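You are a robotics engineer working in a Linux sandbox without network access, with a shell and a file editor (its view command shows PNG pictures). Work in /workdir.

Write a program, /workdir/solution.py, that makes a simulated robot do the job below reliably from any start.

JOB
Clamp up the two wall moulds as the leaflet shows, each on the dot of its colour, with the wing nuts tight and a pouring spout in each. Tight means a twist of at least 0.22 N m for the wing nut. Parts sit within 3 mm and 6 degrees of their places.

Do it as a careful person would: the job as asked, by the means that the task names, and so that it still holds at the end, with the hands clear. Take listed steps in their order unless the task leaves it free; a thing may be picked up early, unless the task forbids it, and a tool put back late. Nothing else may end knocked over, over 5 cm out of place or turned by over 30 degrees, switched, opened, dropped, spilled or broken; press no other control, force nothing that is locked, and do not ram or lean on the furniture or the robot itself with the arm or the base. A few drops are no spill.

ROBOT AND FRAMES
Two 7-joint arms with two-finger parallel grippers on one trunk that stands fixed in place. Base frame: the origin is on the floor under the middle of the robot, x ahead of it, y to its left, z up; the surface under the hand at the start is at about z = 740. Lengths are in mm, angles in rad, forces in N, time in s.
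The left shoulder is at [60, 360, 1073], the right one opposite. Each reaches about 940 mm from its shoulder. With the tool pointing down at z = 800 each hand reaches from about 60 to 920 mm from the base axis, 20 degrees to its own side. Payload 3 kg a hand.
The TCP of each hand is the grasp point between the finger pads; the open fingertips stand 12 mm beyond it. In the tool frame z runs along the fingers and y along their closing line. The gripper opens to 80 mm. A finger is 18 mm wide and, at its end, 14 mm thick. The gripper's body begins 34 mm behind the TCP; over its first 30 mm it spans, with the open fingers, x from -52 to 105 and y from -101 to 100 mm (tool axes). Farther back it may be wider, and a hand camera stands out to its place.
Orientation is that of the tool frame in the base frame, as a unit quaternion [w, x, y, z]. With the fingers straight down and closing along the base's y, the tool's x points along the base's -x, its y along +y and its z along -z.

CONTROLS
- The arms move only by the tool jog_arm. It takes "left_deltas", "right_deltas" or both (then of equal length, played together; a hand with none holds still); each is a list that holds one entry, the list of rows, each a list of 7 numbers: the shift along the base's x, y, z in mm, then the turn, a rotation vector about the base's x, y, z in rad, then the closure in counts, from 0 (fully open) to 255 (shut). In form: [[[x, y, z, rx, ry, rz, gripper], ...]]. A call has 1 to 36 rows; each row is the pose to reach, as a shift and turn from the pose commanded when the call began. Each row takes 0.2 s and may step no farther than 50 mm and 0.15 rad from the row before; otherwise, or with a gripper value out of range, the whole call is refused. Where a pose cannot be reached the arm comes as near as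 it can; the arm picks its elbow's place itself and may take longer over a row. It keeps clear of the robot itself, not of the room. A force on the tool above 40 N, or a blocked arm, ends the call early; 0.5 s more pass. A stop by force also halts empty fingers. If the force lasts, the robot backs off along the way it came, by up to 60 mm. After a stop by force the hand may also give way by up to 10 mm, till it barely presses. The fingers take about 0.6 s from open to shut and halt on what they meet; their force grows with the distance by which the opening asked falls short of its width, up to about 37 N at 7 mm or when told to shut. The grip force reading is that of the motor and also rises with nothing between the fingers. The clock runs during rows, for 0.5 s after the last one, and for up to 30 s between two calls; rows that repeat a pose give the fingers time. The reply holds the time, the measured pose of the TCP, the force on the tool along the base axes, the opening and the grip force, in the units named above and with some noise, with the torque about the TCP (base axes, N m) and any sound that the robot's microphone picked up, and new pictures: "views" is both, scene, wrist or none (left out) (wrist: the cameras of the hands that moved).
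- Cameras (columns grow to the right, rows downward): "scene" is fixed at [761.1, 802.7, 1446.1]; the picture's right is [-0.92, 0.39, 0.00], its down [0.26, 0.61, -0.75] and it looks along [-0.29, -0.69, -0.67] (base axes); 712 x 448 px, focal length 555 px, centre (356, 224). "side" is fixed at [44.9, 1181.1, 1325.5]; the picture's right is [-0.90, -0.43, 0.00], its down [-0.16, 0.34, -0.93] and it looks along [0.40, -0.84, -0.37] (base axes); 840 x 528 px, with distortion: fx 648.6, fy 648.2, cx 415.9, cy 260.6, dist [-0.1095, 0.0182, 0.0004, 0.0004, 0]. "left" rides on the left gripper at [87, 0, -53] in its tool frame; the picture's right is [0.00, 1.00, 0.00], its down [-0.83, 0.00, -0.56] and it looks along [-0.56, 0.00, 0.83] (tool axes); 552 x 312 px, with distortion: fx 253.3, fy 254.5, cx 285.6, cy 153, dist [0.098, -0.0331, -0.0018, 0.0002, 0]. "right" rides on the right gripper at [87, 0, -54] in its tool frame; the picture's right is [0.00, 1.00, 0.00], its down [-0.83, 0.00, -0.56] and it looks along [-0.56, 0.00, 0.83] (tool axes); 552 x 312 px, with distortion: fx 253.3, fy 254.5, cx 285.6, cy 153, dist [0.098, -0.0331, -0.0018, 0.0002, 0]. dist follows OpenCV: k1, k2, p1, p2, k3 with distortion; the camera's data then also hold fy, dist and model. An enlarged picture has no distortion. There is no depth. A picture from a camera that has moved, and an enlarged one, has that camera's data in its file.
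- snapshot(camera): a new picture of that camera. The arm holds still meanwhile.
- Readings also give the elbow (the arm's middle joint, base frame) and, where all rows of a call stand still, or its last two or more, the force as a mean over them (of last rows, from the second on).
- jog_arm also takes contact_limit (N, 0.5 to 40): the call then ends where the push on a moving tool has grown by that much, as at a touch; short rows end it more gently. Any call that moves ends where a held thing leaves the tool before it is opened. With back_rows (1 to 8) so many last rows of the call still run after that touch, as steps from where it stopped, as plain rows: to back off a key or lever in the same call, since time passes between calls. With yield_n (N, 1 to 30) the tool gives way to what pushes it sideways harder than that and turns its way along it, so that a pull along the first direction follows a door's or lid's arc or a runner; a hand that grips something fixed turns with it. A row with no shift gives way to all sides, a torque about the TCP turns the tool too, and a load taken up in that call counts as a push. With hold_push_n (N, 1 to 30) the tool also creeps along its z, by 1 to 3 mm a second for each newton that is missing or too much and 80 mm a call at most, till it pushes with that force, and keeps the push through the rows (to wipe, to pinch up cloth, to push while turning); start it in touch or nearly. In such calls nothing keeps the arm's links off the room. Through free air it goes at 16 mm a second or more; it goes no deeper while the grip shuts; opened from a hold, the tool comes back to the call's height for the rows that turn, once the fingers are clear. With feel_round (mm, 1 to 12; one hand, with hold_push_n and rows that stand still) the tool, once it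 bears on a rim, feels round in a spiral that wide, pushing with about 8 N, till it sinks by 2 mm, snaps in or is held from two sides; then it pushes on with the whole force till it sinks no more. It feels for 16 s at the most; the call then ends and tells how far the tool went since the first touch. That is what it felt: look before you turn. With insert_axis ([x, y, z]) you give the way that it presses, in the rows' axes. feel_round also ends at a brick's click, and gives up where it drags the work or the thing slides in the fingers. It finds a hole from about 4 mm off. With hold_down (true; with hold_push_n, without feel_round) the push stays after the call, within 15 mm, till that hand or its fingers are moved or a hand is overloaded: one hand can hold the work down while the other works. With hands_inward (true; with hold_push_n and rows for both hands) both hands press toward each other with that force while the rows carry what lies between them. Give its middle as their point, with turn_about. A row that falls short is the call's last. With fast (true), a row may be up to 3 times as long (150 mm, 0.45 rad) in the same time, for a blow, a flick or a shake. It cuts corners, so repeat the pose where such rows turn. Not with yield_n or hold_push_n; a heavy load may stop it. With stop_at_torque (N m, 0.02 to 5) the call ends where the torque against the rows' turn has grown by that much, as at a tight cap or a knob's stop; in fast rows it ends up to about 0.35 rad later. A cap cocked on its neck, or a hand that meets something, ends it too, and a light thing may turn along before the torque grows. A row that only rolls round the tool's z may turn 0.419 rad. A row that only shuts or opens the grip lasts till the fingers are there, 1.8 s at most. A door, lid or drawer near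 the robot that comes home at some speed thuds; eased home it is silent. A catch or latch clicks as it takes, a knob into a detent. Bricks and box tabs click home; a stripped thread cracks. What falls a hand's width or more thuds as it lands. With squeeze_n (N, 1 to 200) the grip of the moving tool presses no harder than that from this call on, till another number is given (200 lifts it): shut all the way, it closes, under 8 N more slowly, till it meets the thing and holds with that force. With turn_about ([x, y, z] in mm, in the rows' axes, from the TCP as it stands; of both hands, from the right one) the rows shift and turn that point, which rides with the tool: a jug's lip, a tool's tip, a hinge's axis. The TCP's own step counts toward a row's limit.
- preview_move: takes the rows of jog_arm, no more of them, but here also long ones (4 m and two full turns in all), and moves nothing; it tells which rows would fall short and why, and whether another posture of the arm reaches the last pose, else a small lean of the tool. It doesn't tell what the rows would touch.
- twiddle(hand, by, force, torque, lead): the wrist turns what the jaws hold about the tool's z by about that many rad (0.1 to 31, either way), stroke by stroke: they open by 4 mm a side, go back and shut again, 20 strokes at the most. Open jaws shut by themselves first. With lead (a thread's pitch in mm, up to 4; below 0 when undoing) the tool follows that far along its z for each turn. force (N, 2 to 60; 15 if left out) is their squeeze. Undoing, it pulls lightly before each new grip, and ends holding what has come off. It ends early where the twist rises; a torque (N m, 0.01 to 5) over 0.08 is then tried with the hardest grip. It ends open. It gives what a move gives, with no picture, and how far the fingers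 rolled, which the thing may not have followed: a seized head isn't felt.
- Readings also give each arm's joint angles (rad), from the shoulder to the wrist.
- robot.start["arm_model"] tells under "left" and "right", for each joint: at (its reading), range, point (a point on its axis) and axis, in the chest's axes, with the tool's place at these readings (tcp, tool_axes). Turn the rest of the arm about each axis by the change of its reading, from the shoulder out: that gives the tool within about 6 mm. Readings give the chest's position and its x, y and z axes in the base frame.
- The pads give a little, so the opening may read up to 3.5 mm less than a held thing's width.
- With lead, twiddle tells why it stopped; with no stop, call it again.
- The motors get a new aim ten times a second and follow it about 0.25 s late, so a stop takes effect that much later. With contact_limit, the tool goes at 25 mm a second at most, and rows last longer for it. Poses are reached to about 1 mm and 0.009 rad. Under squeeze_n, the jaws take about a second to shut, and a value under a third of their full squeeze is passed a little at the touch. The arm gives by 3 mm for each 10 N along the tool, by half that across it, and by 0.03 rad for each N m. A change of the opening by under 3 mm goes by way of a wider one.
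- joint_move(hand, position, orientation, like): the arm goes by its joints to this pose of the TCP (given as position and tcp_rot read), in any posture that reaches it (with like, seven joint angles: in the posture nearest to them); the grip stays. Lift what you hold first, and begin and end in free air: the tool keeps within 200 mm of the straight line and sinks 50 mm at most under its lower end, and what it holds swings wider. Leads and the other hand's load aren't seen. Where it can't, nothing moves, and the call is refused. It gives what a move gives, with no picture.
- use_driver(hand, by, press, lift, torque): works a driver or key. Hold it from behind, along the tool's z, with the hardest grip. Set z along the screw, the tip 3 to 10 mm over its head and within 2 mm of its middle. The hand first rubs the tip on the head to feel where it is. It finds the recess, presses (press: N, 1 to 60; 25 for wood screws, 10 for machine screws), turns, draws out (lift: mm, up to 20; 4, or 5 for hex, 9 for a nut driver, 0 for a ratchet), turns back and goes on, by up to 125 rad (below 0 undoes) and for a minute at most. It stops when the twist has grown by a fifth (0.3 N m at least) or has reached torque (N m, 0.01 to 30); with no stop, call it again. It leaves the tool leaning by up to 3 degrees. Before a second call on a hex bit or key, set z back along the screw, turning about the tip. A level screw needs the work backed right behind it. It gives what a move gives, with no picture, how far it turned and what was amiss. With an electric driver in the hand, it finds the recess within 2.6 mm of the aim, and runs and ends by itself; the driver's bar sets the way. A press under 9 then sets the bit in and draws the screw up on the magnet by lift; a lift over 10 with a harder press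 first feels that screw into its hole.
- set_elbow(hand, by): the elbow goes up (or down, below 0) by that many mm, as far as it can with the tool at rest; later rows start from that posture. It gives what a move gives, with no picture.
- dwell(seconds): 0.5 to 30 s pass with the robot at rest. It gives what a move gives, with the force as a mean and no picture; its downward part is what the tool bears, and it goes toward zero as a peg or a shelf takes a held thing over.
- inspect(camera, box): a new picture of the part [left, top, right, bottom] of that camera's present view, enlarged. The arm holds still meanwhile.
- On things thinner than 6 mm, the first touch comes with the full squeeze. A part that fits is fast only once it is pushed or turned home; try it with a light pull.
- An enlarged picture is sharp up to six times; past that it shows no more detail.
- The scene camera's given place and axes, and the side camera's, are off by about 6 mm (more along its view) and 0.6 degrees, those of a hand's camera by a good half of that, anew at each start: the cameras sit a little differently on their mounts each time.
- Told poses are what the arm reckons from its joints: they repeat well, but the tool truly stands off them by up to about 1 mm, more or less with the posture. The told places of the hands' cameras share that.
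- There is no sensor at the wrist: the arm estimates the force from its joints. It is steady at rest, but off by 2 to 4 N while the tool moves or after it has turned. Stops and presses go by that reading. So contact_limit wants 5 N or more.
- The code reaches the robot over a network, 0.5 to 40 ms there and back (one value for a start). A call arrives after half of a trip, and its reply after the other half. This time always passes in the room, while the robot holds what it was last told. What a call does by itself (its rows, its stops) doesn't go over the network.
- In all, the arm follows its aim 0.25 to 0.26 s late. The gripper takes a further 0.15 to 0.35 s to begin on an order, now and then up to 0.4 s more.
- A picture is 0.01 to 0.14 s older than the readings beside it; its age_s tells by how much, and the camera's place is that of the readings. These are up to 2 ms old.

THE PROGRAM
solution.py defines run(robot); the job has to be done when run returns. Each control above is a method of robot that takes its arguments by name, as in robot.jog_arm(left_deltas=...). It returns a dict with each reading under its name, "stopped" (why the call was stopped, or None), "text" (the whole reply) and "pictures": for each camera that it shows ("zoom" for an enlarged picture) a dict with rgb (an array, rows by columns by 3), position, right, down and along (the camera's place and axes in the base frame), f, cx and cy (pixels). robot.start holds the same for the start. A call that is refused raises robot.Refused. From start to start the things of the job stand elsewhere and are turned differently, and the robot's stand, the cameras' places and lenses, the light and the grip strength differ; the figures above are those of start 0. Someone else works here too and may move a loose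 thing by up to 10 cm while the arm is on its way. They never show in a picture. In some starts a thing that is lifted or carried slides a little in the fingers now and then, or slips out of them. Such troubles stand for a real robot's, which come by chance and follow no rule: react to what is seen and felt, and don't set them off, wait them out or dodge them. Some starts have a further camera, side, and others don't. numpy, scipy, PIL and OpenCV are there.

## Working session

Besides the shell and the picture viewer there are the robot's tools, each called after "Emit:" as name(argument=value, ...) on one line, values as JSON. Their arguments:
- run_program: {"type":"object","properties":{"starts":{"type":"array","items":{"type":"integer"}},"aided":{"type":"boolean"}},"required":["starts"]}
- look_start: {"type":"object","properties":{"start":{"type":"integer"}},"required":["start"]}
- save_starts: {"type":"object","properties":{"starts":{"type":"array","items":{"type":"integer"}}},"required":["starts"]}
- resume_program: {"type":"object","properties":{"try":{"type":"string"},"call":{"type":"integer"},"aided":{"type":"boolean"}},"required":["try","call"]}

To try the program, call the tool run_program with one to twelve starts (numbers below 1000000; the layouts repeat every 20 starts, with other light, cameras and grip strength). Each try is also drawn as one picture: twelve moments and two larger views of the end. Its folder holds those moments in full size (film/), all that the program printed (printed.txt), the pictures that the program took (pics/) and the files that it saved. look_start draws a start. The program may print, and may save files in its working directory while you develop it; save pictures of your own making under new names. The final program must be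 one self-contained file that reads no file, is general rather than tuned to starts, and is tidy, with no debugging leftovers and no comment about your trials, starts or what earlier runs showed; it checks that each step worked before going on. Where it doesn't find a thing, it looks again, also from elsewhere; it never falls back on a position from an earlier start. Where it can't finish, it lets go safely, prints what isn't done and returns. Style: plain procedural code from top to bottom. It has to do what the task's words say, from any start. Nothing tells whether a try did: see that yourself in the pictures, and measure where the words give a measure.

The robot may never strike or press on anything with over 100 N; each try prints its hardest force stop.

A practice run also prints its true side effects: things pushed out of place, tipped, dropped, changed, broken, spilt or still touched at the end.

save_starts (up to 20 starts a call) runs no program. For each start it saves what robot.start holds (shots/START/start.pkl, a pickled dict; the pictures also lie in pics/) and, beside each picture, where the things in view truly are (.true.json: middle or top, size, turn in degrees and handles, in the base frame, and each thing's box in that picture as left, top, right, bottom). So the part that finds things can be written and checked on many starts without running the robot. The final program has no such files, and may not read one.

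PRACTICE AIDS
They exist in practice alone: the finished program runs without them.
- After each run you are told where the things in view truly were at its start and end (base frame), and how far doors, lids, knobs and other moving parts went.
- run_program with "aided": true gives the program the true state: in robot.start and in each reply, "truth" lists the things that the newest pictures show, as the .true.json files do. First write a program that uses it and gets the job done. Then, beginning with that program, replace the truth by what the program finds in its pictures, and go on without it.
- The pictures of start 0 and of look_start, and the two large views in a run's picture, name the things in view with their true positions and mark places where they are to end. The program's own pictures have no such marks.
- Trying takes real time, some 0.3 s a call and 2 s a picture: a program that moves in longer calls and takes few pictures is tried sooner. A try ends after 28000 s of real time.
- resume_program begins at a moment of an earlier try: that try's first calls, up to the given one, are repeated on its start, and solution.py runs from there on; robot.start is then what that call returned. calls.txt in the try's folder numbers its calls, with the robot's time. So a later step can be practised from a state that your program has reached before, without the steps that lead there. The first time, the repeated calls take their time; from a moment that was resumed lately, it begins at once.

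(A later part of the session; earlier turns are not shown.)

```bash
cd /workdir && cat src/a_head.py src/b_arm.py src/c_shape.py src/d_parts.py
```

```text
"""Clamp up two wall moulds: keyed halves, holed halves, bar, wing nuts, pouring spouts.

Lengths are in mm and angles in rad. A pose is a 4 x 4 matrix in the base frame.
"""
import itertools

import cv2
import numpy as np
from scipy.spatial import ConvexHull
from scipy.spatial.transform import Rotation

HANDS = ("left", "right")
SIDE = {"left": 1, "right": -1}
UP = np.array([0.0, 0.0, 1.0])
TABLE = 740.0
AREA_LOW, AREA_HIGH = np.array([200, -640]), np.array([1160, 720])

state = {}


class Trouble(Exception):
    """A step did not work; it may be tried again."""


# ---------------------------------------------------------------- poses

def shift(x=0.0, y=0.0, z=0.0):
    pose = np.eye(4)
    pose[:3, 3] = x, y, z
    return pose


def turn(x=0.0, y=0.0, z=0.0):
    pose = np.eye(4)
    pose[:3, :3] = Rotation.from_rotvec([x, y, z]).as_matrix()
    return pose


def inv(pose):
    return np.linalg.inv(pose)


def apply(pose, points):
    return np.asarray(points, float) @ pose[:3, :3].T + pose[:3, 3]


def apply_all(poses, points):
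    return points @ poses[:, :3, :3].transpose(0, 2, 1) + poses[:, None, :3, 3]


def rotvec(pose):
    return Rotation.from_matrix(pose[:3, :3]).as_rotvec()


def norm(vectors):
    return np.sqrt(np.einsum("...i,...i", vectors, vectors))


def unit(vectors):
    return vectors / np.maximum(norm(vectors), 1e-9)[..., None]


def yaw_of(pose):
    return np.arctan2(pose[1, 0], pose[0, 0])


def tilt_of(pose):
    return np.arccos(np.clip(pose[2, 2], -1, 1))


def wrap(angle, period=2 * np.pi):
    return (angle + period / 2) % period - period / 2


def nudge(pose, step):
    """The pose after a small shift and turn in its own axes."""
    return pose @ shift(*step[:3]) @ turn(*step[3:])


def grid(xs, ys, zs):
    return np.stack(np.meshgrid(xs, ys, zs, indexing="ij"), -1).astype(float)


def circle(count, whole=2 * np.pi):
    return np.arange(count) * whole / count


DOWN = turn(y=np.pi)
MOUNT = shift(86.6, 0, -53.3) @ turn(y=-0.597) @ turn(z=np.pi / 2)


# ---------------------------------------------------------------- arms

def call(name, **arguments):
    reply = getattr(state["robot"], name)(**arguments)
    if "left_position" in reply:
        state["reading"] = reply
    return reply


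def reading(hand, name):
    return np.array(state["reading"][f"{hand}_{name}"], float)


def tool_pose(hand):
    pose = shift(*reading(hand, "position"))
    pose[:3, :3] = Rotation.from_quat(np.roll(reading(hand, "tcp_rot"), -1)).as_matrix()
    return pose


def arm_model(start, hand):
    """Joint axes and tool pose of an arm in the base frame."""
    told = start["arm_model"][hand]
    chest = shift(*start["chest position"])
    chest[:3, :3] = np.transpose(start["chest axes"])
    tool = shift(*told["tcp"])
    tool[:3, :3] = np.transpose(told["tool_axes"])
    limits = np.array(told["range"]) + [0.15, -0.15]
    limits[3, 0] = 0.74  # short of the stretched elbow, where the arm loses its way
    limits[5, 0] = 0.25  # short of the stretched wrist
    return {"at": np.array(told["at"]), "limits": limits, "tool": chest @ tool,
            "points": apply(chest, told["point"]), "axes": unit(np.array(told["axis"]) @ chest[:3, :3].T)}


def forward(hand, joints):
    """Tool poses, joint axes and points on them, for rows of joint angles."""
    arm = state["arms"][hand]
    motion = np.tile(np.eye(4), (len(joints), 1, 1))
    step = motion.copy()
    axes, points = [], []
    for axis, point, angle in zip(arm["axes"], arm["points"], (joints - arm["at"]).T):
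        axes.append(motion[:, :3, :3] @ axis)
        points.append(motion[:, :3, :3] @ point + motion[:, :3, 3])
        step[:, :3, :3] = Rotation.from_rotvec(np.outer(angle, axis)).as_matrix()
        step[:, :3, 3] = point - step[:, :3, :3] @ point
        motion = motion @ step
    return motion @ arm["tool"], np.stack(axes, 1), np.stack(points, 1)


def solve_arm(hand, poses):
    """Elbow-up joint angles for tool poses, and which of the poses are in safe reach."""
    arm = state["arms"][hand]
    poses = np.reshape(poses, (-1, 4, 4))
    low, high = arm["limits"].T
    free = [0, 1, 3, 4, 5]
    joints = np.tile([0, 0.5, 0, 1.8, 0, 1.0, 0], (len(poses), 1))
    for _ in range(16):
        tool, axes, points = forward(hand, joints)
        miss = np.hstack([poses[:, :3, 3] - tool[:, :3, 3], 300 * (poses[:, :3, 2] - tool[:, :3, 2])])
        rates = np.concatenate([np.cross(axes, tool[:, None, :3, 3] - points),
                                300 * np.cross(axes, tool[:, None, :3, 2])], 2)[:, free]
        step = np.linalg.solve(rates @ rates.transpose(0, 2, 1) + 25 * np.eye(5), rates @ miss[..., None])[..., 0]
        joints[:, free] += step / np.maximum(1, np.abs(step).max(1, keepdims=True) / 0.4)
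        joints = np.clip(joints, low, high)
    have, want = tool[:, :3, 0], poses[:, :3, 0]
    roll = np.arctan2((np.cross(have, want) * axes[:, 6]).sum(1), (have * want).sum(1))
    middle = (low[6] + high[6]) / 2
    joints[:, 6] = middle + wrap(roll - middle)
    return joints, (norm(miss) < 0.5) & (joints[:, 6] > low[6]) & (joints[:, 6] < high[6])


def in_reach(hand, pose):
    return bool(solve_arm(hand, pose)[1].all())


def roll_sign(hand):
    """+1 where the last joint counts a roll about the tool's z as positive."""
    arm = state["arms"][hand]
    return np.sign(arm["axes"][6] @ arm["tool"][:3, 2])


def between(hand, start, end, fractions):
    """Poses on the straight way from start to end, rolling the way that the wrist allows."""
    first, last = solve_arm(hand, [start, end])[0][:, 6]
    roll = roll_sign(hand) * (last - first)
    rest = rotvec(end @ turn(z=-roll) @ inv(start))
    poses = []
    for part in fractions:
        pose = turn(*rest * part) @ start @ turn(z=roll * part)
        pose[:3, 3] = start[:3, 3] + part * (end[:3, 3] - start[:3, 3])
        poses.append(pose)
    return poses


def send(hand, poses, gaps=None, free=False, **options):
    """One jog through the poses. The pose last ordered is kept up to date from where the tool lands in free air."""
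    start = state["aim"][hand]
    gaps = gaps or [state["gap"][hand]] * len(poses)
    rows = [[*(pose[:3, 3] - start[:3, 3]).tolist(), *rotvec(pose @ inv(start)).tolist(),
             float(np.clip(255 * (1 - gap / 80), 0, 255))] for pose, gap in zip(poses, gaps)]
    reply = call("jog_arm", **{f"{hand}_deltas": [rows]}, **options)
    state["gap"][hand] = gaps[-1]
    off = inv(poses[-1]) @ tool_pose(hand)
    if reply["stopped"] or "hold_push_n" in options or "yield_n" in options:
        state["aim"][hand], state["landings"][hand] = tool_pose(hand), 0
    elif free:
        state["landings"][hand] = min(state["landings"][hand] + 1, 5)
        state["aim"][hand] = nudge(poses[-1], np.r_[off[:3, 3], rotvec(off)] / state["landings"][hand])
    else:
        state["aim"][hand] = poses[-1]
    return reply


def move(hand, *targets, stride=40.0, free=True, **options):
    """Straight moves through the targets, easing in and out, at most stride mm a row."""
    poses = [state["aim"][hand]]
    for target in targets:
        rough = between(hand, poses[-1], target, np.linspace(0, 1, 9))
        angle = 8 * max(norm(rotvec(b @ inv(a))) for a, b in zip(rough, rough[1:]))
        count = int(1.3 * max(norm(target[:3, 3] - poses[-1][:3, 3]) / stride, angle / 0.13)) + 1
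        even = np.arange(1, count + 1) / count
        poses += between(hand, poses[-1], target, even - 0.3 * np.sin(2 * np.pi * even) / (2 * np.pi))
    poses = poses[1:] + poses[-1:]
    while poses:
        start = state["aim"][hand]
        count = next((k for k, pose in enumerate(poses[:36]) if norm(rotvec(pose @ inv(start))) > 2.4), 36)
        reply = send(hand, poses[:count], free=free and len(poses) <= count, **options)
        if reply["stopped"]:
            break
        poses = poses[count:]
    return reply


def lift_elbow(hand):
    """Brings the elbow back up where it has crept to the side, toward the wall or the other arm."""
    if abs(reading(hand, "joint angles")[2]) > 0.33:
        call("set_elbow", hand=hand, by=120)
        state["aim"][hand], state["landings"][hand] = tool_pose(hand), 0


def grip(hand, gap, **options):
    return send(hand, [state["aim"][hand]], [gap], **options)

# ---------------------------------------------------------------- shapes

def box(x0, x1, y0, y1, z0, z1):
    return np.array(list(itertools.product((x0, x1), (y0, y1), (z0, z1))), float)


def ring(radius, z, x=0.0, y=0.0, sides=24):
    angles = circle(sides)
    return np.column_stack([x + radius * np.cos(angles), y + radius * np.sin(angles), np.full(sides, z)])


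def turned(profile, x=0.0, y=0.0, sides=24):
    """Corners of a round body, from pairs of radius and height."""
    return np.vstack([ring(radius, z, x, y, sides) for radius, z in profile])


def make_shape(bodies, marks=(), spacing=2.0, spin=1.0):
    """A thing made of convex bodies and of outlines on its faces, with points along all its edges."""
    solids, edges = [], []
    for corners in bodies:
        hull = ConvexHull(corners)
        middle = corners.mean(0)
        solids.append({"planes": np.unique(hull.equations.round(5), axis=0), "corners": corners,
                       "middle": middle, "radius": norm(corners - middle).max()})
        for face, neighbours in enumerate(hull.neighbors):
            for other in neighbours[neighbours > face]:
                one, two = hull.equations[face, :3], hull.equations[other, :3]
                if one @ two < 0.9999:
                    a, b = corners[np.intersect1d(hull.simplices[face], hull.simplices[other])]
                    edges.append((a, b, one, two, one @ two < 0.88))
    for outline, facing in marks:
        edges += [(a, b, facing, facing, True) for a, b in zip(outline, np.roll(outline, -1, 0))]
    rows = []
    for a, b, one, two, sharp in edges:
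        count = int(norm(b - a) / spacing + 0.93)
        rows += [(a + (b - a) * (k + 0.5) / count, unit(b - a), one, two, sharp) for k in range(count)]
    shape = dict(zip(("points", "ways", "one", "two", "sharp"), map(np.array, zip(*rows))))
    return {**shape, "solids": solids, "corners": np.vstack(bodies), "freedom": np.array([1, 1, 1, 1, 1, spin])}


def joined(pieces):
    """One shape from pairs of shape and pose."""
    whole = {"sharp": np.concatenate([shape["sharp"] for shape, _ in pieces]), "freedom": np.ones(6)}
    for key in ("points", "corners"):
        whole[key] = np.vstack([apply(pose, shape[key]) for shape, pose in pieces])
    for key in ("ways", "one", "two"):
        whole[key] = np.vstack([shape[key] @ pose[:3, :3].T for shape, pose in pieces])
    whole["solids"] = [{"planes": solid["planes"] @ inv(pose), "corners": apply(pose, solid["corners"]),
                        "middle": apply(pose, solid["middle"]), "radius": solid["radius"]}
                       for shape, pose in pieces for solid in shape["solids"]]
    return whole


def skin(bodies, spacing):
    """Points all over the surfaces of convex bodies."""
    points = list(bodies)
    for corners in bodies:
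        for face in corners[ConvexHull(corners).simplices]:
            count = int(2 * norm(face - np.roll(face, 1, 0)).max() / spacing) + 1
            shares = [(a, b, count - a - b) for a in range(count + 1) for b in range(count + 1 - a)]
            points.append(np.array(shares) @ face / count)
    points = np.vstack(points)
    return points[np.unique((points / spacing).round(), axis=0, return_index=True)[1]]


def skin_of(shape, spacing):
    return skin([solid["corners"] for solid in shape["solids"]], spacing)

STUDS = (-116.0, 0.0, 116.0)
DOTS = {"pink": -58.0, "blue": 58.0}
KEYS = ((33.2, -18.15), (-33.2, 18.15))
PLATE_TOP, STUD_TOP, HALF_HEIGHT, BAR_HEIGHT, BOARD_HEIGHT = 14.0, 72.0, 18.0, 12.0, 11.0
BAR_TOP = PLATE_TOP + 2 * HALF_HEIGHT + BAR_HEIGHT


def plate_shape():
    bodies = [np.vstack([box(-145, 145, -45, 45, 0, 13), box(-144, 144, -44, 44, 1, PLATE_TOP)])]
    bodies += [turned([(2.95, PLATE_TOP), (2.95, 71), (2, STUD_TOP)], x, 0, 16) for x in STUDS]
    for dot, (x, y), a, b in itertools.product(DOTS.values(), ((30, 31), (46, 16)), (-1, 1), (-1, 1)):
        bodies.append(turned([(2.9, PLATE_TOP), (2.9, 18.7), (1.57, 21)], dot + a * x, b * y, 14))
    return make_shape(bodies, [(ring(12.95, PLATE_TOP, x), UP) for x in DOTS.values()], 3.0)


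def keyed_shape(mirror):
    keys = [turned([(4.05, HALF_HEIGHT), (2.85, 23)], mirror * x, y) for x, y in KEYS]
    cavity = [(-25.2, -17.1), (25.2, -17.1), (25.2, 17.1), (20.5, 17.1), (-17, -7.2), (-25.2, -7.2)]
    outline = np.array([[mirror * x, y, HALF_HEIGHT] for x, y in cavity])
    return make_shape([box(-42.5, 42.5, -27.5, 27.5, 0, HALF_HEIGHT), *keys], [(outline, UP)])


def bore(radius, height, x=0.0):
    return [(ring(radius, height, x), UP), (ring(radius, 0, x), -UP)]


def holed_shape(mirror):
    sockets = [(ring(4.6, 0, mirror * x, y), -UP) for x, y in KEYS]
    return make_shape([box(-42.5, 42.5, -27.5, 27.5, 0, HALF_HEIGHT)], bore(5.23, HALF_HEIGHT) + sockets)


def nut_shape():
    wing = [(5.5, 3.2), (10.85, 3.2), (17.95, 12.9), (16.7, 20), (11, 20), (5.5, 10.3)]
    wings = [np.array([[a * x, y, z] for x, z in wing for y in (-1.7, 1.7)]) for a in (-1, 1)]
    return make_shape([turned([(8, 0), (8, 11)]), *wings], bore(3.27, 11), 1.0)


def leaflet_shape():
    section = [(0, 0), (0, 3), (139.5, 265), (143, 263), (4, 0)]
    return make_shape([np.array([[x, y, z] for y, z in section for x in (-210, 210)], float)], spacing=5.0)


SHAPES = {
    "plate": plate_shape(),
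    "pink keyed half": keyed_shape(1),
    "blue keyed half": keyed_shape(-1),
    "pink holed half": holed_shape(1),
    "blue holed half": holed_shape(-1),
    "bar": make_shape([box(-135, 135, -25, 25, 0, BAR_HEIGHT)],
                      [mark for x in STUDS for mark in bore(3.6, BAR_HEIGHT, x)]
                      + [mark for x in DOTS.values() for mark in bore(5.6, BAR_HEIGHT, x)], 3.0),
    "nut": nut_shape(),
    "spout": make_shape([turned([(3.75, 0), (4.4, 1.3), (4.4, 20)]), turned([(9, 20), (15, 32), (15, 46)])],
                        [(ring(13.66, 46), UP)], 1.5, spin=1e-3),
    "board": make_shape([box(-330, 330, -150, 150, 0, BOARD_HEIGHT), box(-310, -180, -135, -85, BOARD_HEIGHT, 37),
                         box(-90, -80, -100, -30, BOARD_HEIGHT, 23), box(80, 90, -100, -30, BOARD_HEIGHT, 23)],
                        [(ring(5.5, 37, x, -110), UP) for x in (-280, -210)], 5.0),
    "leaflet": leaflet_shape(),
    "finger": make_shape([box(-9.7, 9.7, -0.5, 14.5, -7, 12.4),
                          np.vstack([box(-10, 10, 7, 16, -8, -6), box(-11, 11, 10, 27, -35, -26)])]),
}
HAND_BODIES = [np.vstack([box(-21, 21, -103, 103, -45, -32), box(-33, 33, -103, 103, -110, -80)]),
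               box(-54, -25, -28, 28, -85, -42),
               np.array([[x, y, z] for x, z in ((98, -47), (112, -70), (86, -85), (70, -61)) for y in (-15, 15)], float),
               np.array([[x, y, z] for x, z in ((80, -66), (80, -80), (25, -88), (25, -100)) for y in (-6, 6)], float),
               turned([(47, -108), (92, -112), (92, -140), (60, -260)], sides=12)]

BODY_SKIN = np.vstack([skin(HAND_BODIES[:-1], 12), skin(HAND_BODIES[-1:], 30)])
FINGER_SKIN = skin_of(SHAPES["finger"], 4)

# The steps of the leaflet: each part with its place on the plate. The middle nut holds the bar level for the others.
PLACES = {
    **{f"{colour} keyed half": shift(x, 0, PLATE_TOP) for colour, x in DOTS.items()},
    **{f"{colour} holed half": shift(x, 0, PLATE_TOP + HALF_HEIGHT) for colour, x in DOTS.items()},
    "bar": shift(z=BAR_TOP - BAR_HEIGHT),
    **{f"nut {k + 1}": shift(x, 0, STUD_TOP - 4) for k, x in enumerate(sorted(STUDS, key=abs))},
    **{f"spout {k + 1}": shift(x, 0, BAR_TOP - 20) for k, x in enumerate(DOTS.values())},
}
# The ways in which a part can lie on a level surface, the upright one first.
ATTITUDES = {
    "half": [turn(y=angle) for angle in (0, np.pi, np.pi / 2, -np.pi / 2)],
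    "bar": [turn()],
    "plate": [turn()],
    "nut": [turn(x=angle) for angle in (0, np.pi / 2, 2.18, np.pi)] + [turn(x=1.6) @ turn(z=z) for z in (-0.36, 0.36)],
    "spout": [turn(x=angle) for angle in (0, 1.22, np.pi)],
}


def kind_of(name):
    return next(kind for kind in ("plate", "half", "bar", "nut", "spout", "board", "leaflet") if kind in name)


def is_small(name):
    return kind_of(name) in ("nut", "spout")


def named(word):
    return [name for name in PLACES if word in name]


def shape_of(name):
    return next(shape for kind, shape in SHAPES.items() if kind in name)


def resting(name, attitude, place):
    """The pose of a part that lies in this attitude with its middle over a place of a level surface."""
    corners = apply(attitude, shape_of(name)["corners"])
    low, high = corners.min(0), corners.max(0)
    return shift(*place) @ shift(*-(low + high)[:2] / 2, -low[2]) @ attitude


def middle_of(name, pose):
    corners = shape_of(name)["corners"]
    return apply(pose, (corners.min(0) + corners.max(0)) / 2)
```

```bash
cd /workdir && cat src/e_vision.py src/f_room.py src/g_look.py
```

```text
# ---------------------------------------------------------------- pictures

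def slopes_of(rgb, blur=0.9):
    """How brightness and colour change to the right and downward."""
    mix = np.array([[1 / 3, 1 / 3, 1 / 3], [1, -1, 0], [0.5, 0.5, -1]], np.float32)
    tones = cv2.GaussianBlur(rgb.astype(np.float32) @ mix.T / 130, (0, 0), blur)
    return [cv2.Sobel(tones, -1, *order, scale=1 / 8) for order in ((1, 0), (0, 1))]


def make_view(hand, picture):
    """A picture with its camera and with the fingers that stand near it."""
    camera = shift(*picture["position"])
    camera[:3, :3] = Rotation.from_matrix(np.column_stack([picture[k] for k in ("right", "down", "along")])).as_matrix()
    return {"hand": hand, "rgb": picture["rgb"], "slopes": slopes_of(picture["rgb"]), "tool": camera @ inv(MOUNT),
            "f": picture["f"], "centre": np.array([picture["cx"], picture["cy"]]) - 0.5,
            "near": fingers_at(camera @ inv(MOUNT), reading(hand, "opening"))}


def coarse(view, point, grain):
    """The view shrunk till a pixel covers grain mm at the point."""
    scale = min(1.0, float(norm(point - camera_of(view)[:3, 3]) / view["f"] / grain))
    rgb = cv2.resize(view["rgb"], None, fx=scale, fy=scale, interpolation=cv2.INTER_AREA)
    return {**view, "rgb": rgb, "slopes": slopes_of(rgb), "f": scale * view["f"],
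            "centre": scale * (view["centre"] + 0.5) - 0.5}


def camera_of(view):
    return view["tool"] @ state["mount"][view["hand"]]


def project(view, points, camera=None):
    seen = apply(inv(camera_of(view) if camera is None else camera), points)
    return view["centre"] + view["f"] * seen[..., :2] / np.maximum(seen[..., 2:], 1)


def back_project(view, pixels, height):
    """Where the rays through the pixels meet the level at that height."""
    camera = camera_of(view)
    flat = (np.asarray(pixels, float) - view["centre"]) / view["f"]
    rays = flat @ camera[:3, :2].T + camera[:3, 2]
    return camera[:3, 3] + rays * (height - camera[2, 3]) / rays[..., 2:]


def inside(view, pixels, border=2):
    return ((pixels > border) & (pixels < np.array(view["rgb"].shape[1::-1]) - 1 - border)).all(-1)


def sample(image, pixels):
    """Values of the image at a grid (rows by columns by 2) of pixels."""
    return cv2.remap(image, pixels.astype(np.float32), None, cv2.INTER_LINEAR, borderMode=cv2.BORDER_REPLICATE)


def hidden(points, eye, things):
    """Which points have one of the things (pairs of shape and pose) between them and the eye."""
    result = np.zeros(len(points), bool)
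    for shape, pose in things:
        own = apply(inv(pose), points)
        rays = unit(apply(inv(pose), eye) - own)
        for solid in shape["solids"]:
            off = solid["middle"] - own
            near = np.flatnonzero(((off ** 2).sum(1) - (off * rays).sum(1) ** 2 < solid["radius"] ** 2) & ~result)
            if len(near):
                depth = own[near] @ solid["planes"][:, :3].T + solid["planes"][:, 3] + 0.03
                rate = rays[near] @ solid["planes"][:, :3].T
                meet = -depth / np.where(np.abs(rate) < 1e-9, 1e-9, rate)
                result[near] = np.where(rate < 0, meet, 0).max(1) < np.where(rate >= 0, meet, np.inf).min(1)
    return result


def fingers_at(tool, opening):
    return [(SHAPES["finger"], tool @ turn(z=angle) @ shift(y=opening / 2)) for angle in (0, np.pi)]


def seen_edges(view, shape, pose, others=()):
    """Numbers of the shape's edge points that the view shows."""
    eye = camera_of(view)[:3, 3]
    rays = unit(apply(inv(pose), eye) - shape["points"])
    one, two = (rays * shape["one"]).sum(1), (rays * shape["two"]).sum(1)
    points = apply(pose, shape["points"])
    facing = np.where(shape["sharp"], np.maximum(one, two) > 0.08, one * two < 0)
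    chosen = np.flatnonzero(facing & inside(view, project(view, points), 4))
    return chosen[~hidden(points[chosen], eye, [(shape, pose), *view["near"], *others])]


def edge_pixels(view, points, ways):
    """Pixels of edge points, and the directions across the edges there."""
    pixels = project(view, points)
    along = unit(project(view, points + 0.1 * ways) - pixels)
    return pixels, along[..., ::-1] * [-1, 1]


def edge_strength(view, pixels, across):
    """How strongly the picture changes across, and not along, the edges at a grid of pixels."""
    right, down = (sample(slope, pixels) for slope in view["slopes"])
    x, y = across[..., :1].astype(np.float32), across[..., 1:].astype(np.float32)
    return norm(right * x + down * y) - 0.7 * norm(down * x - right * y)


def match_edges(view, shape, pose, chosen, reach):
    """For chosen edge points, the nearest clear edge of the picture within reach mm."""
    points = apply(pose, shape["points"][chosen])
    pixels, across = edge_pixels(view, points, shape["ways"][chosen] @ pose[:3, :3].T)
    scale = view["f"] / np.median(norm(points - camera_of(view)[:3, 3]))
    span = int(np.clip(reach * scale, 3, 45))
    steps = np.arange(-span - 1, span + 2)
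    strength = edge_strength(view, pixels[:, None] + steps[:, None] * across[:, None], across[:, None])
    before, here, after = strength[:, :-2], strength[:, 1:-1], strength[:, 2:]
    worth = np.where((here >= before) & (here > after) & (here > 0.008), here / (np.abs(here) + 0.04), 0)
    best = np.arange(len(chosen)), (worth * np.exp(-1.2 * (steps[1:-1] / span) ** 2)).argmax(1)
    bend = np.minimum(before[best] - 2 * here[best] + after[best], -1e-6)
    offset = steps[1:-1][best[1]] + np.clip((before[best] - after[best]) / (2 * bend), -0.5, 0.5)
    return {"view": view, "points": shape["points"][chosen], "pixels": pixels + offset[:, None] * across,
            "across": across, "worth": worth[best], "span": span, "scale": scale}


def match_views(shape, pose, views, others, reach):
    shown = [(view, seen_edges(view, shape, pose, others)) for view in views]
    return [match_edges(view, shape, pose, chosen, reach) for view, chosen in shown if len(chosen) > 12]


def misses(match, pose, camera=None):
    """How many pixels each edge point lies off its match."""
    return ((project(match["view"], apply(pose, match["points"]), camera) - match["pixels"]) * match["across"]).sum(1)


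def hits_of(match, pose):
    """Which edge points lie on their matches, but for a small shift of the whole picture."""
    miss, clear = misses(match, pose), match["worth"] > 0.2
    miss -= match["across"] @ np.linalg.lstsq(match["across"] * clear[:, None], miss * clear, rcond=None)[0]
    return (np.abs(miss) < 0.5 + 0.12 * match["scale"]) & clear


def adjust(residuals, matches, start, leeway):
    """Robust least squares over numbers that are expected within their leeway of zero."""
    worth = np.concatenate([match["worth"] for match in matches])
    soft = np.concatenate([np.full(len(match["worth"]), match["span"] / 4) for match in matches])
    values = start.copy()
    for _ in range(3):
        miss = residuals(values)
        rates = np.column_stack([(residuals(values + step) - miss) / 1e-4 for step in 1e-4 * np.eye(len(values))])
        weighted = rates.T * (0.3 * worth / (1 + (miss / soft) ** 2) ** 2 / soft ** 2)
        values -= np.linalg.solve(weighted @ rates + np.diag(leeway ** -2.0), weighted @ miss + values / leeway ** 2)
    return values


def fit(shape, guess, views, others=(), reaches=(4, 2, 1, 0.5), leeway=(10, 10, 10, 0.3, 0.3, 0.3)):
    """The pose near the guess at which the shape's edges lie on those of the views, and which of them do."""
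    step, matches = np.zeros(6), []
    for reach in reaches:
        matches = match_views(shape, nudge(guess, step), views, others, reach)
        if not matches:
            return guess, np.zeros(1, bool)
        step = adjust(lambda values: np.concatenate([misses(match, nudge(guess, values)) for match in matches]),
                      matches, step, leeway * shape["freedom"])
    pose = nudge(guess, step)
    return pose, np.concatenate([hits_of(match, pose) for match in matches])


def merit(found):
    """Edge points of a fit that the pictures bear out, less those that they do not."""
    return (found[1] - 0.4).sum()


def edge_scores(view, shape, poses, others):
    """How well the picture bears out the shape's edges at each of some poses that lie close together."""
    chosen = seen_edges(view, shape, poses[len(poses) // 2], others)
    chosen = chosen[::len(chosen) // 160 + 1]
    if len(chosen) < 12:
        return np.zeros(len(poses))
    ways = shape["ways"][chosen] @ poses[:, :3, :3].transpose(0, 2, 1)
    pixels, across = edge_pixels(view, apply_all(poses, shape["points"][chosen]), ways)
    strength = np.maximum(edge_strength(view, pixels, across), 0) * inside(view, pixels)
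    return (strength / (strength + 0.04)).mean(1)


def best_fit(shape, groups, views, others=(), spread=15.0, grain=1.0, **options):
    """The best fit from the likeliest guesses of each group, each shifted on the level by up to spread mm."""
    def rough_views(size):
        return [coarse(view, groups[0][0][:3, 3], size) for view in views]

    def likeliest(poses):
        scores = sum(edge_scores(view, shape, poses, others) for view in rough)
        return poses[scores.argmax()], scores.max()

    steps = np.linspace(-spread, spread, 2 * int(spread / 1.5 / grain) + 1)
    shifts = np.array([shift(*offset) for offset in grid(steps, steps, 0).reshape(-1, 3)])
    rough = rough_views(grain)
    starts = [pose for guesses in groups for pose, _ in
              sorted((likeliest(shifts @ guess) for guess in guesses), key=lambda entry: -entry[1])[:2]]
    middle, chance = shape["corners"].mean(0), np.random.default_rng(0)
    radius = norm(shape["corners"] - middle).max()
    for size in np.geomspace(grain, 0.35, 5):
        rough = rough_views(size)
        steps = chance.normal(0, 0.7 * size, (100, 6)) * shape["freedom"] / np.repeat([1, radius], 3)
        jolts = np.array([nudge(shift(*middle), step) @ shift(*-middle) for step in (np.zeros(6), *steps)])
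        ranked = sorted((likeliest(start @ jolts) for start in starts), key=lambda entry: -entry[1])
        starts = [pose for pose, _ in ranked[:max(3, 2 * len(ranked) // 3)]]
    return max((fit(shape, start, views, others, (1.5 * grain, grain, 1, 0.6), **options) for start in starts), key=merit)


# ---------------------------------------------------------------- room to move

MARGIN_COSTS = {1: 3.0, 2: 1.0, 4: 0.3, 6: 0.0}
BODY_MARGIN = 10
CRUISE = TABLE + 95
PARK = {hand: shift(400, 450 * SIDE[hand], 1020) @ DOWN for hand in HANDS}


def things(names):
    """Shapes and poses of those of the named things whose poses are known."""
    return [(shape_of(name), state["poses"][name]) for name in names if name in state["poses"]]


def all_but(*names):
    return things(name for name in state["poses"] if name not in names)


def loose():
    """The parts that are known to lie about."""
    return [name for name in PLACES if name in state["poses"] and name not in state["placed"]]


def height_map(standing):
    """The height of the table and of the things that stand on it, for each square mm."""
    heights = np.full(AREA_HIGH - AREA_LOW, TABLE, np.float32)
    for shape, pose in standing:
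        for solid in shape["solids"]:
            corners = apply(pose, solid["corners"])[:, :2]
            low, high = np.clip([np.floor(corners.min(0)), np.ceil(corners.max(0))], AREA_LOW, AREA_HIGH).astype(int)
            planes = solid["planes"] @ inv(pose)
            rising = planes[:, 2] >= 0
            cuts = -(grid(*map(np.arange, low, high), 0)[:, :, 0] @ planes[:, :3].T + planes[:, 3])
            cuts /= planes[:, 2] + np.where(rising, 1e-9, -1e-9)
            top, bottom = cuts[..., rising].min(-1), cuts[..., ~rising].max(-1)
            window = heights[tuple(map(slice, low - AREA_LOW, high - AREA_LOW))]
            window[...] = np.where(top > bottom, np.maximum(window, top), window)
    return heights


def widened(heights, margin):
    steps = np.arange(-margin, margin + 1)
    return cv2.dilate(heights, (np.hypot(steps, steps[:, None]) < margin + 0.5).astype(np.uint8))


def height_at(heights, points):
    cells = np.clip((points[..., :2] - AREA_LOW + 0.5).astype(int), 0, AREA_HIGH - AREA_LOW - 1)
    return heights[cells[..., 0], cells[..., 1]]


def headroom(heights, points):
    """How far the lowest of the points is above what lies under it."""
    return (points[..., 2] - height_at(heights, points)).min(-1)


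def on_table(points, border=0.0):
    """Which points are over the part of the table round the board where the work is done."""
    own = apply(inv(state["poses"]["board"]), points)
    return (np.abs(own[..., :2]) < [580 - border, 400 - border]).all(-1)


def obstacles(*but, more=()):
    """Height maps of all but the named things, widened by each of the margins."""
    heights = height_map([*all_but(*but), *more])
    return {margin: widened(heights, margin) for margin in (0, *MARGIN_COSTS, BODY_MARGIN)}


def levelled(name, pose):
    """The pose tipped about the thing's middle into the nearest way in which it can lie on level ground."""
    up = max((pose[:3, :3] @ attitude[2, :3] for attitude in ATTITUDES[kind_of(name)]), key=lambda up: up[2])
    middle = shift(*middle_of(name, pose))
    return middle @ turn(*unit(np.cross(up, UP)) * np.arccos(min(up[2], 1))) @ inv(middle) @ pose


def settled(name, pose):
    """A measured pose, rid of the small errors that would have the part hover over the ground or sink into it."""
    ground, points = cv2.erode(height_map(things(["board"])), np.ones((5, 5))), skin_of(shape_of(name), 4)
    if abs(headroom(ground, apply(pose, points))) > 3.5:
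        return pose
    if norm(apply(levelled(name, pose), points) - apply(pose, points)).max() < (3.5 if is_small(name) else 1.6):
        pose = levelled(name, pose)
    return shift(z=-headroom(ground, apply(pose, points))) @ pose


def way_out(tools):
    """The direction along the pads that is nearest to straight up."""
    return unit(UP - tools[..., 2, 1, None] * tools[..., :3, 1])


def finger_skins(gaps):
    one = FINGER_SKIN + np.reshape(gaps, (-1, 1, 1)) * [0, 0.5, 0]
    return np.concatenate([one, one * [1, -1, 1]], 1)


def rate(tools, widths, maps):
    """What it costs each hand to stand at tool poses round things so wide (inf: no way), and the openings to use."""
    cramped, gaps = np.full(len(tools), np.inf), widths + 2.0
    clear = np.flatnonzero((tools[:, 2, 2] < -0.35) & (np.abs(tools[:, 2, 1]) < 0.5))
    body = apply_all(tools[clear], BODY_SKIN)
    clear = clear[(headroom(maps[BODY_MARGIN], body) > 3) & on_table(body[:, ::7]).all(1)]
    for margin, cost in MARGIN_COSTS.items():
        fingers = apply_all(tools[clear], finger_skins(widths[clear] + 2 * margin))
        fingers = np.hstack([fingers, fingers + 12 * way_out(tools[clear])[:, None]])
        clear = clear[headroom(maps[margin], fingers) > -0.5]
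        cramped[clear], gaps[clear] = cost, widths[clear] + 2 * margin
    costs, clear = np.full((2, len(tools)), np.inf), np.flatnonzero(np.isfinite(cramped))
    for cost, hand in zip(costs, HANDS if len(clear) else ()):
        joints, reached = solve_arm(hand, np.vstack([tools[clear], shift(z=90) @ tools[clear]]))
        across = -SIDE[hand] * apply_all(tools[clear], BODY_SKIN[::7])[..., 1]
        able = reached.reshape(2, -1).all(0) & (across.max(1) < 320)
        strain = 2 * np.maximum(0, 1.1 - joints[:len(clear), 3]) + (across.mean(1) + 600) / 2000
        cost[clear[able]] = (cramped[clear] + strain + np.arccos(-tools[clear, 2, 2].clip(-1, 1)))[able]
    return costs, gaps


def load_of(hand, tool):
    """Shape and pose of what the hand holds, if anything, with the tool at this pose."""
    return [(shape_of(name), tool @ seat) for holder, (name, seat, _) in state["held"].items() if holder == hand]


def cruise_room(hand, tools):
    """How far the hand and its load are above the height that is safe for free moves, at each tool pose."""
    load = [apply(pose, skin_of(shape, 12)) for shape, pose in load_of(hand, np.eye(4))]
    points = np.vstack([BODY_SKIN, *finger_skins([0, 40, 80])[:, ::3], *load])
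    heights = np.maximum(cv2.dilate(height_map(all_but()), np.ones((27, 27))) + 10, CRUISE)
    return headroom(heights, apply_all(np.array(tools), points))


def parked(hand):
    return norm((state["aim"][hand] - PARK[hand])[:3, 3]) < 20


def travel(hand, target):
    """Takes the hand to the target over the top of all that stands on the table, with the other hand parked."""
    other = HANDS[hand == "left"]
    if target is not PARK[hand] and not parked(other):
        travel(other, PARK[other])
    lift_elbow(hand)
    start = state["aim"][hand]
    way = np.array(between(hand, start, target, np.linspace(0, 1, 40)))
    level = (way[:, 2, 3] - cruise_room(hand, way)).max()
    corners = [shift(z=level - pose[2, 3]) @ pose for pose in (start, target) if pose[2, 3] < level - 1]
    if move(hand, *corners, target)["stopped"] or norm((tool_pose(hand) - target)[:3, 3]) > 5:
        raise Trouble(f"the {hand} hand was stopped on its way ({state['reading']['stopped']})")

def picture(hand, points, margin=6):
    """A view of the hand's camera, enlarged to the part that holds the points."""
    lens = state["lens"][hand]
    size = np.array(lens["rgb"].shape[1::-1], float)
    seen = apply(inv(tool_pose(hand) @ state["mount"][hand]), points)
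    rays = np.clip(seen / np.maximum(seen[:, 2:], 1), [-1.3, -1.3, 1], [1.3, 1.3, 1])
    matrix = np.array([[lens["f"], 0, lens["cx"]], [0, lens.get("fy", lens["f"]), lens["cy"]], [0, 0, 1]])
    pixels = cv2.projectPoints(rays, np.zeros(3), np.zeros(3), matrix, lens.get("dist"))[0][:, 0]
    low, high = np.clip(pixels.min(0) - margin, 0, size), np.clip(pixels.max(0) + margin, 0, size)
    extent = size * np.clip(((high - low) / size).max(), 1 / 6, 1)
    corner = np.clip((low + high - extent) / 2, 0, size - extent)
    reply = call("inspect", camera=hand, box=[int(round(value)) for value in (*corner, *(corner + extent))])
    return make_view(hand, reply["pictures"]["zoom"])


def look(hand, point, distance, half, yaw=0.0, lean=0.0, side=0.0):
    """A view of what lies within half (x, y, z) of the point, from as near to the asked direction as the arm gets."""
    eye = turn(z=yaw) @ turn(x=side) @ turn(y=0.5 - lean) @ DOWN @ shift(*-MOUNT[:3, 3])
    eye = eye @ shift(*distance * np.array([np.sin(0.5), 0, -np.cos(0.5)]))
    hinge = unit(np.cross(UP, state["arms"][hand]["points"][0] - point))
    tools = np.array([shift(*point) @ turn(*hinge * tip) @ eye for tip in np.arange(0, 1.0, 0.08)])
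    joints, reached = solve_arm(hand, tools)
    usable = np.flatnonzero(reached & (joints[:, 3] > 0.9) & (cruise_room(hand, tools) > 0))
    if not len(usable):
        return []
    travel(hand, tools[usable[0]])
    return [picture(hand, point + box(-1, 1, -1, 1, -1, 1) * half)]


def look_twice(point, distance, half):
    hand = looker(point)
    return [view for side in (0.3, -0.3) for view in look(hand, point, distance, half, lean=0.35, side=side * SIDE[hand])]


def looker(point):
    """The free hand that is best placed to look at the point."""
    return min(HANDS, key=lambda hand: 1000 * (hand in state["held"]) + 120 * parked(hand) - SIDE[hand] * point[1])


def calibrate(hand):
    """Finds how the hand's camera truly sits on it, from views of the plate from all sides."""
    shape, guess, side = SHAPES["plate"], state["poses"]["plate"], SIDE[hand]
    near = np.sign(guess[1, 0]) * side
    views = []
    for x, distance, yaw, lean, aside in ((60, 200, 1.4, 0.4, 0), (90, 190, 0, 0.5, -0.3), (0, 320, 0, 0.3, 0),
                                          (30, 190, 0, 0.3, 0.3), (50, 200, -1.6, 0.4, 0), (40, 300, -2.9, 0, 0),
                                          (70, 200, -2.9, 0.2, 0)):
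        views += look(hand, apply(guess, [near * x, 0, 25]), distance, (70, 70, 20), side * yaw, lean, side * aside)
    if len(views) < 5:
        raise Trouble(f"the {hand} hand could not look at the plate from enough sides")

    def residuals(values):
        return np.concatenate([misses(match, nudge(guess, values[:6]), match["view"]["tool"] @ nudge(MOUNT, values[6:]))
                               for match in matches])

    starts = [shift(z=z) @ guess @ turn(z=yaw) for z in (-12, 0, 12) for yaw in np.linspace(-0.06, 0.06, 5)]
    fits = [best_fit(shape, [starts], [view], spread=22, grain=1.4) for view in views]
    good = 0.8 * max(hits.mean() for _, hits in fits)
    matches = [{**match, "span": 40} for view, (pose, hits) in zip(views, fits) if hits.mean() > good
               for match in match_views(shape, pose, [view], (), 1)]
    steps = np.zeros(12)
    for reach in (3, 2, 1.5, 1, 0.7, 0.5):
        if len(matches) < 2:
            break
        steps = adjust(residuals, matches, steps, np.repeat([100, 1, 30, 0.05], 3))
        state["mount"][hand] = nudge(MOUNT, steps[6:])
        matches = match_views(shape, nudge(guess, steps[:6]), views, (), reach)
    if not accept("plate", [fit(shape, nudge(guess, steps[:6]), views, reaches=(0.5,))], 0.42):
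        state["mount"][hand] = MOUNT
        raise Trouble(f"the {hand} camera's views of the plate do not agree")
    state["calibrated"].add(hand)


def assembly():
    return joined([(SHAPES["plate"], np.eye(4)), *((shape_of(name), pose) for name, pose in state["placed"].items())])


def accept(name, fits, least):
    """Notes the best of the fits as the thing's pose if a large enough share of its edges is seen."""
    good = [found for found in fits if found[1].mean() > least]
    if good:
        pose = max(good, key=merit)[0]
        state["poses"][name] = settled(name, pose) if name in PLACES else pose
    if good and name == "plate":
        state["poses"].update({part: state["poses"]["plate"] @ pose for part, pose in state["placed"].items()})
    return bool(good)


def sight_plate(hand, tool, place, half):
    """Measures the plate round a place on it from two sides, with the hand turned as it will be at the tool pose."""
    whole, plate = assembly(), state["poses"]["plate"]
    wanted = np.abs(whole["points"][:, 0] - place[0, 3]) < half
    steps = np.arange(-135, 136, 45)
    tools = np.array([shift(*offset) @ tool for offset in grid(steps, steps, 0).reshape(-1, 3)])
    tools[:, 2, 3] += np.maximum(70, -cruise_room(hand, tools))
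    tools = tools[solve_arm(hand, tools)[1]]
    lens, scores, views = state["lens"][hand], [], []
    for pose in tools:
        view = {**lens, "hand": hand, "tool": pose, "centre": np.array([lens["cx"], lens["cy"]]),
                "near": fingers_at(pose, reading(hand, "opening")) + load_of(hand, pose)}
        scores.append(wanted[seen_edges(view, whole, plate)].sum() / norm((camera_of(view) - plate @ place)[:3, 3]))
    rays = unit((tools @ MOUNT - plate @ place)[:, :3, 3])
    first, second = (tools[np.argmax(scores * apart)] for apart in (1, norm(np.cross(rays, rays[np.argmax(scores)]))))
    for pose in sorted((first, second), key=lambda pose: norm((pose - state["aim"][hand])[:3, 3])):
        travel(hand, pose)
        views.append(picture(hand, apply(plate, whole["points"][wanted])))
        views[-1]["near"] += load_of(hand, views[-1]["tool"])
    if not accept("plate", [best_fit(whole, [[plate]], views, spread=4.5)], 0.24):
        find_plate(look_twice(plate[:3, 3], 400, (180, 260, 0)))
        raise Trouble("the plate is no longer where it was")
```

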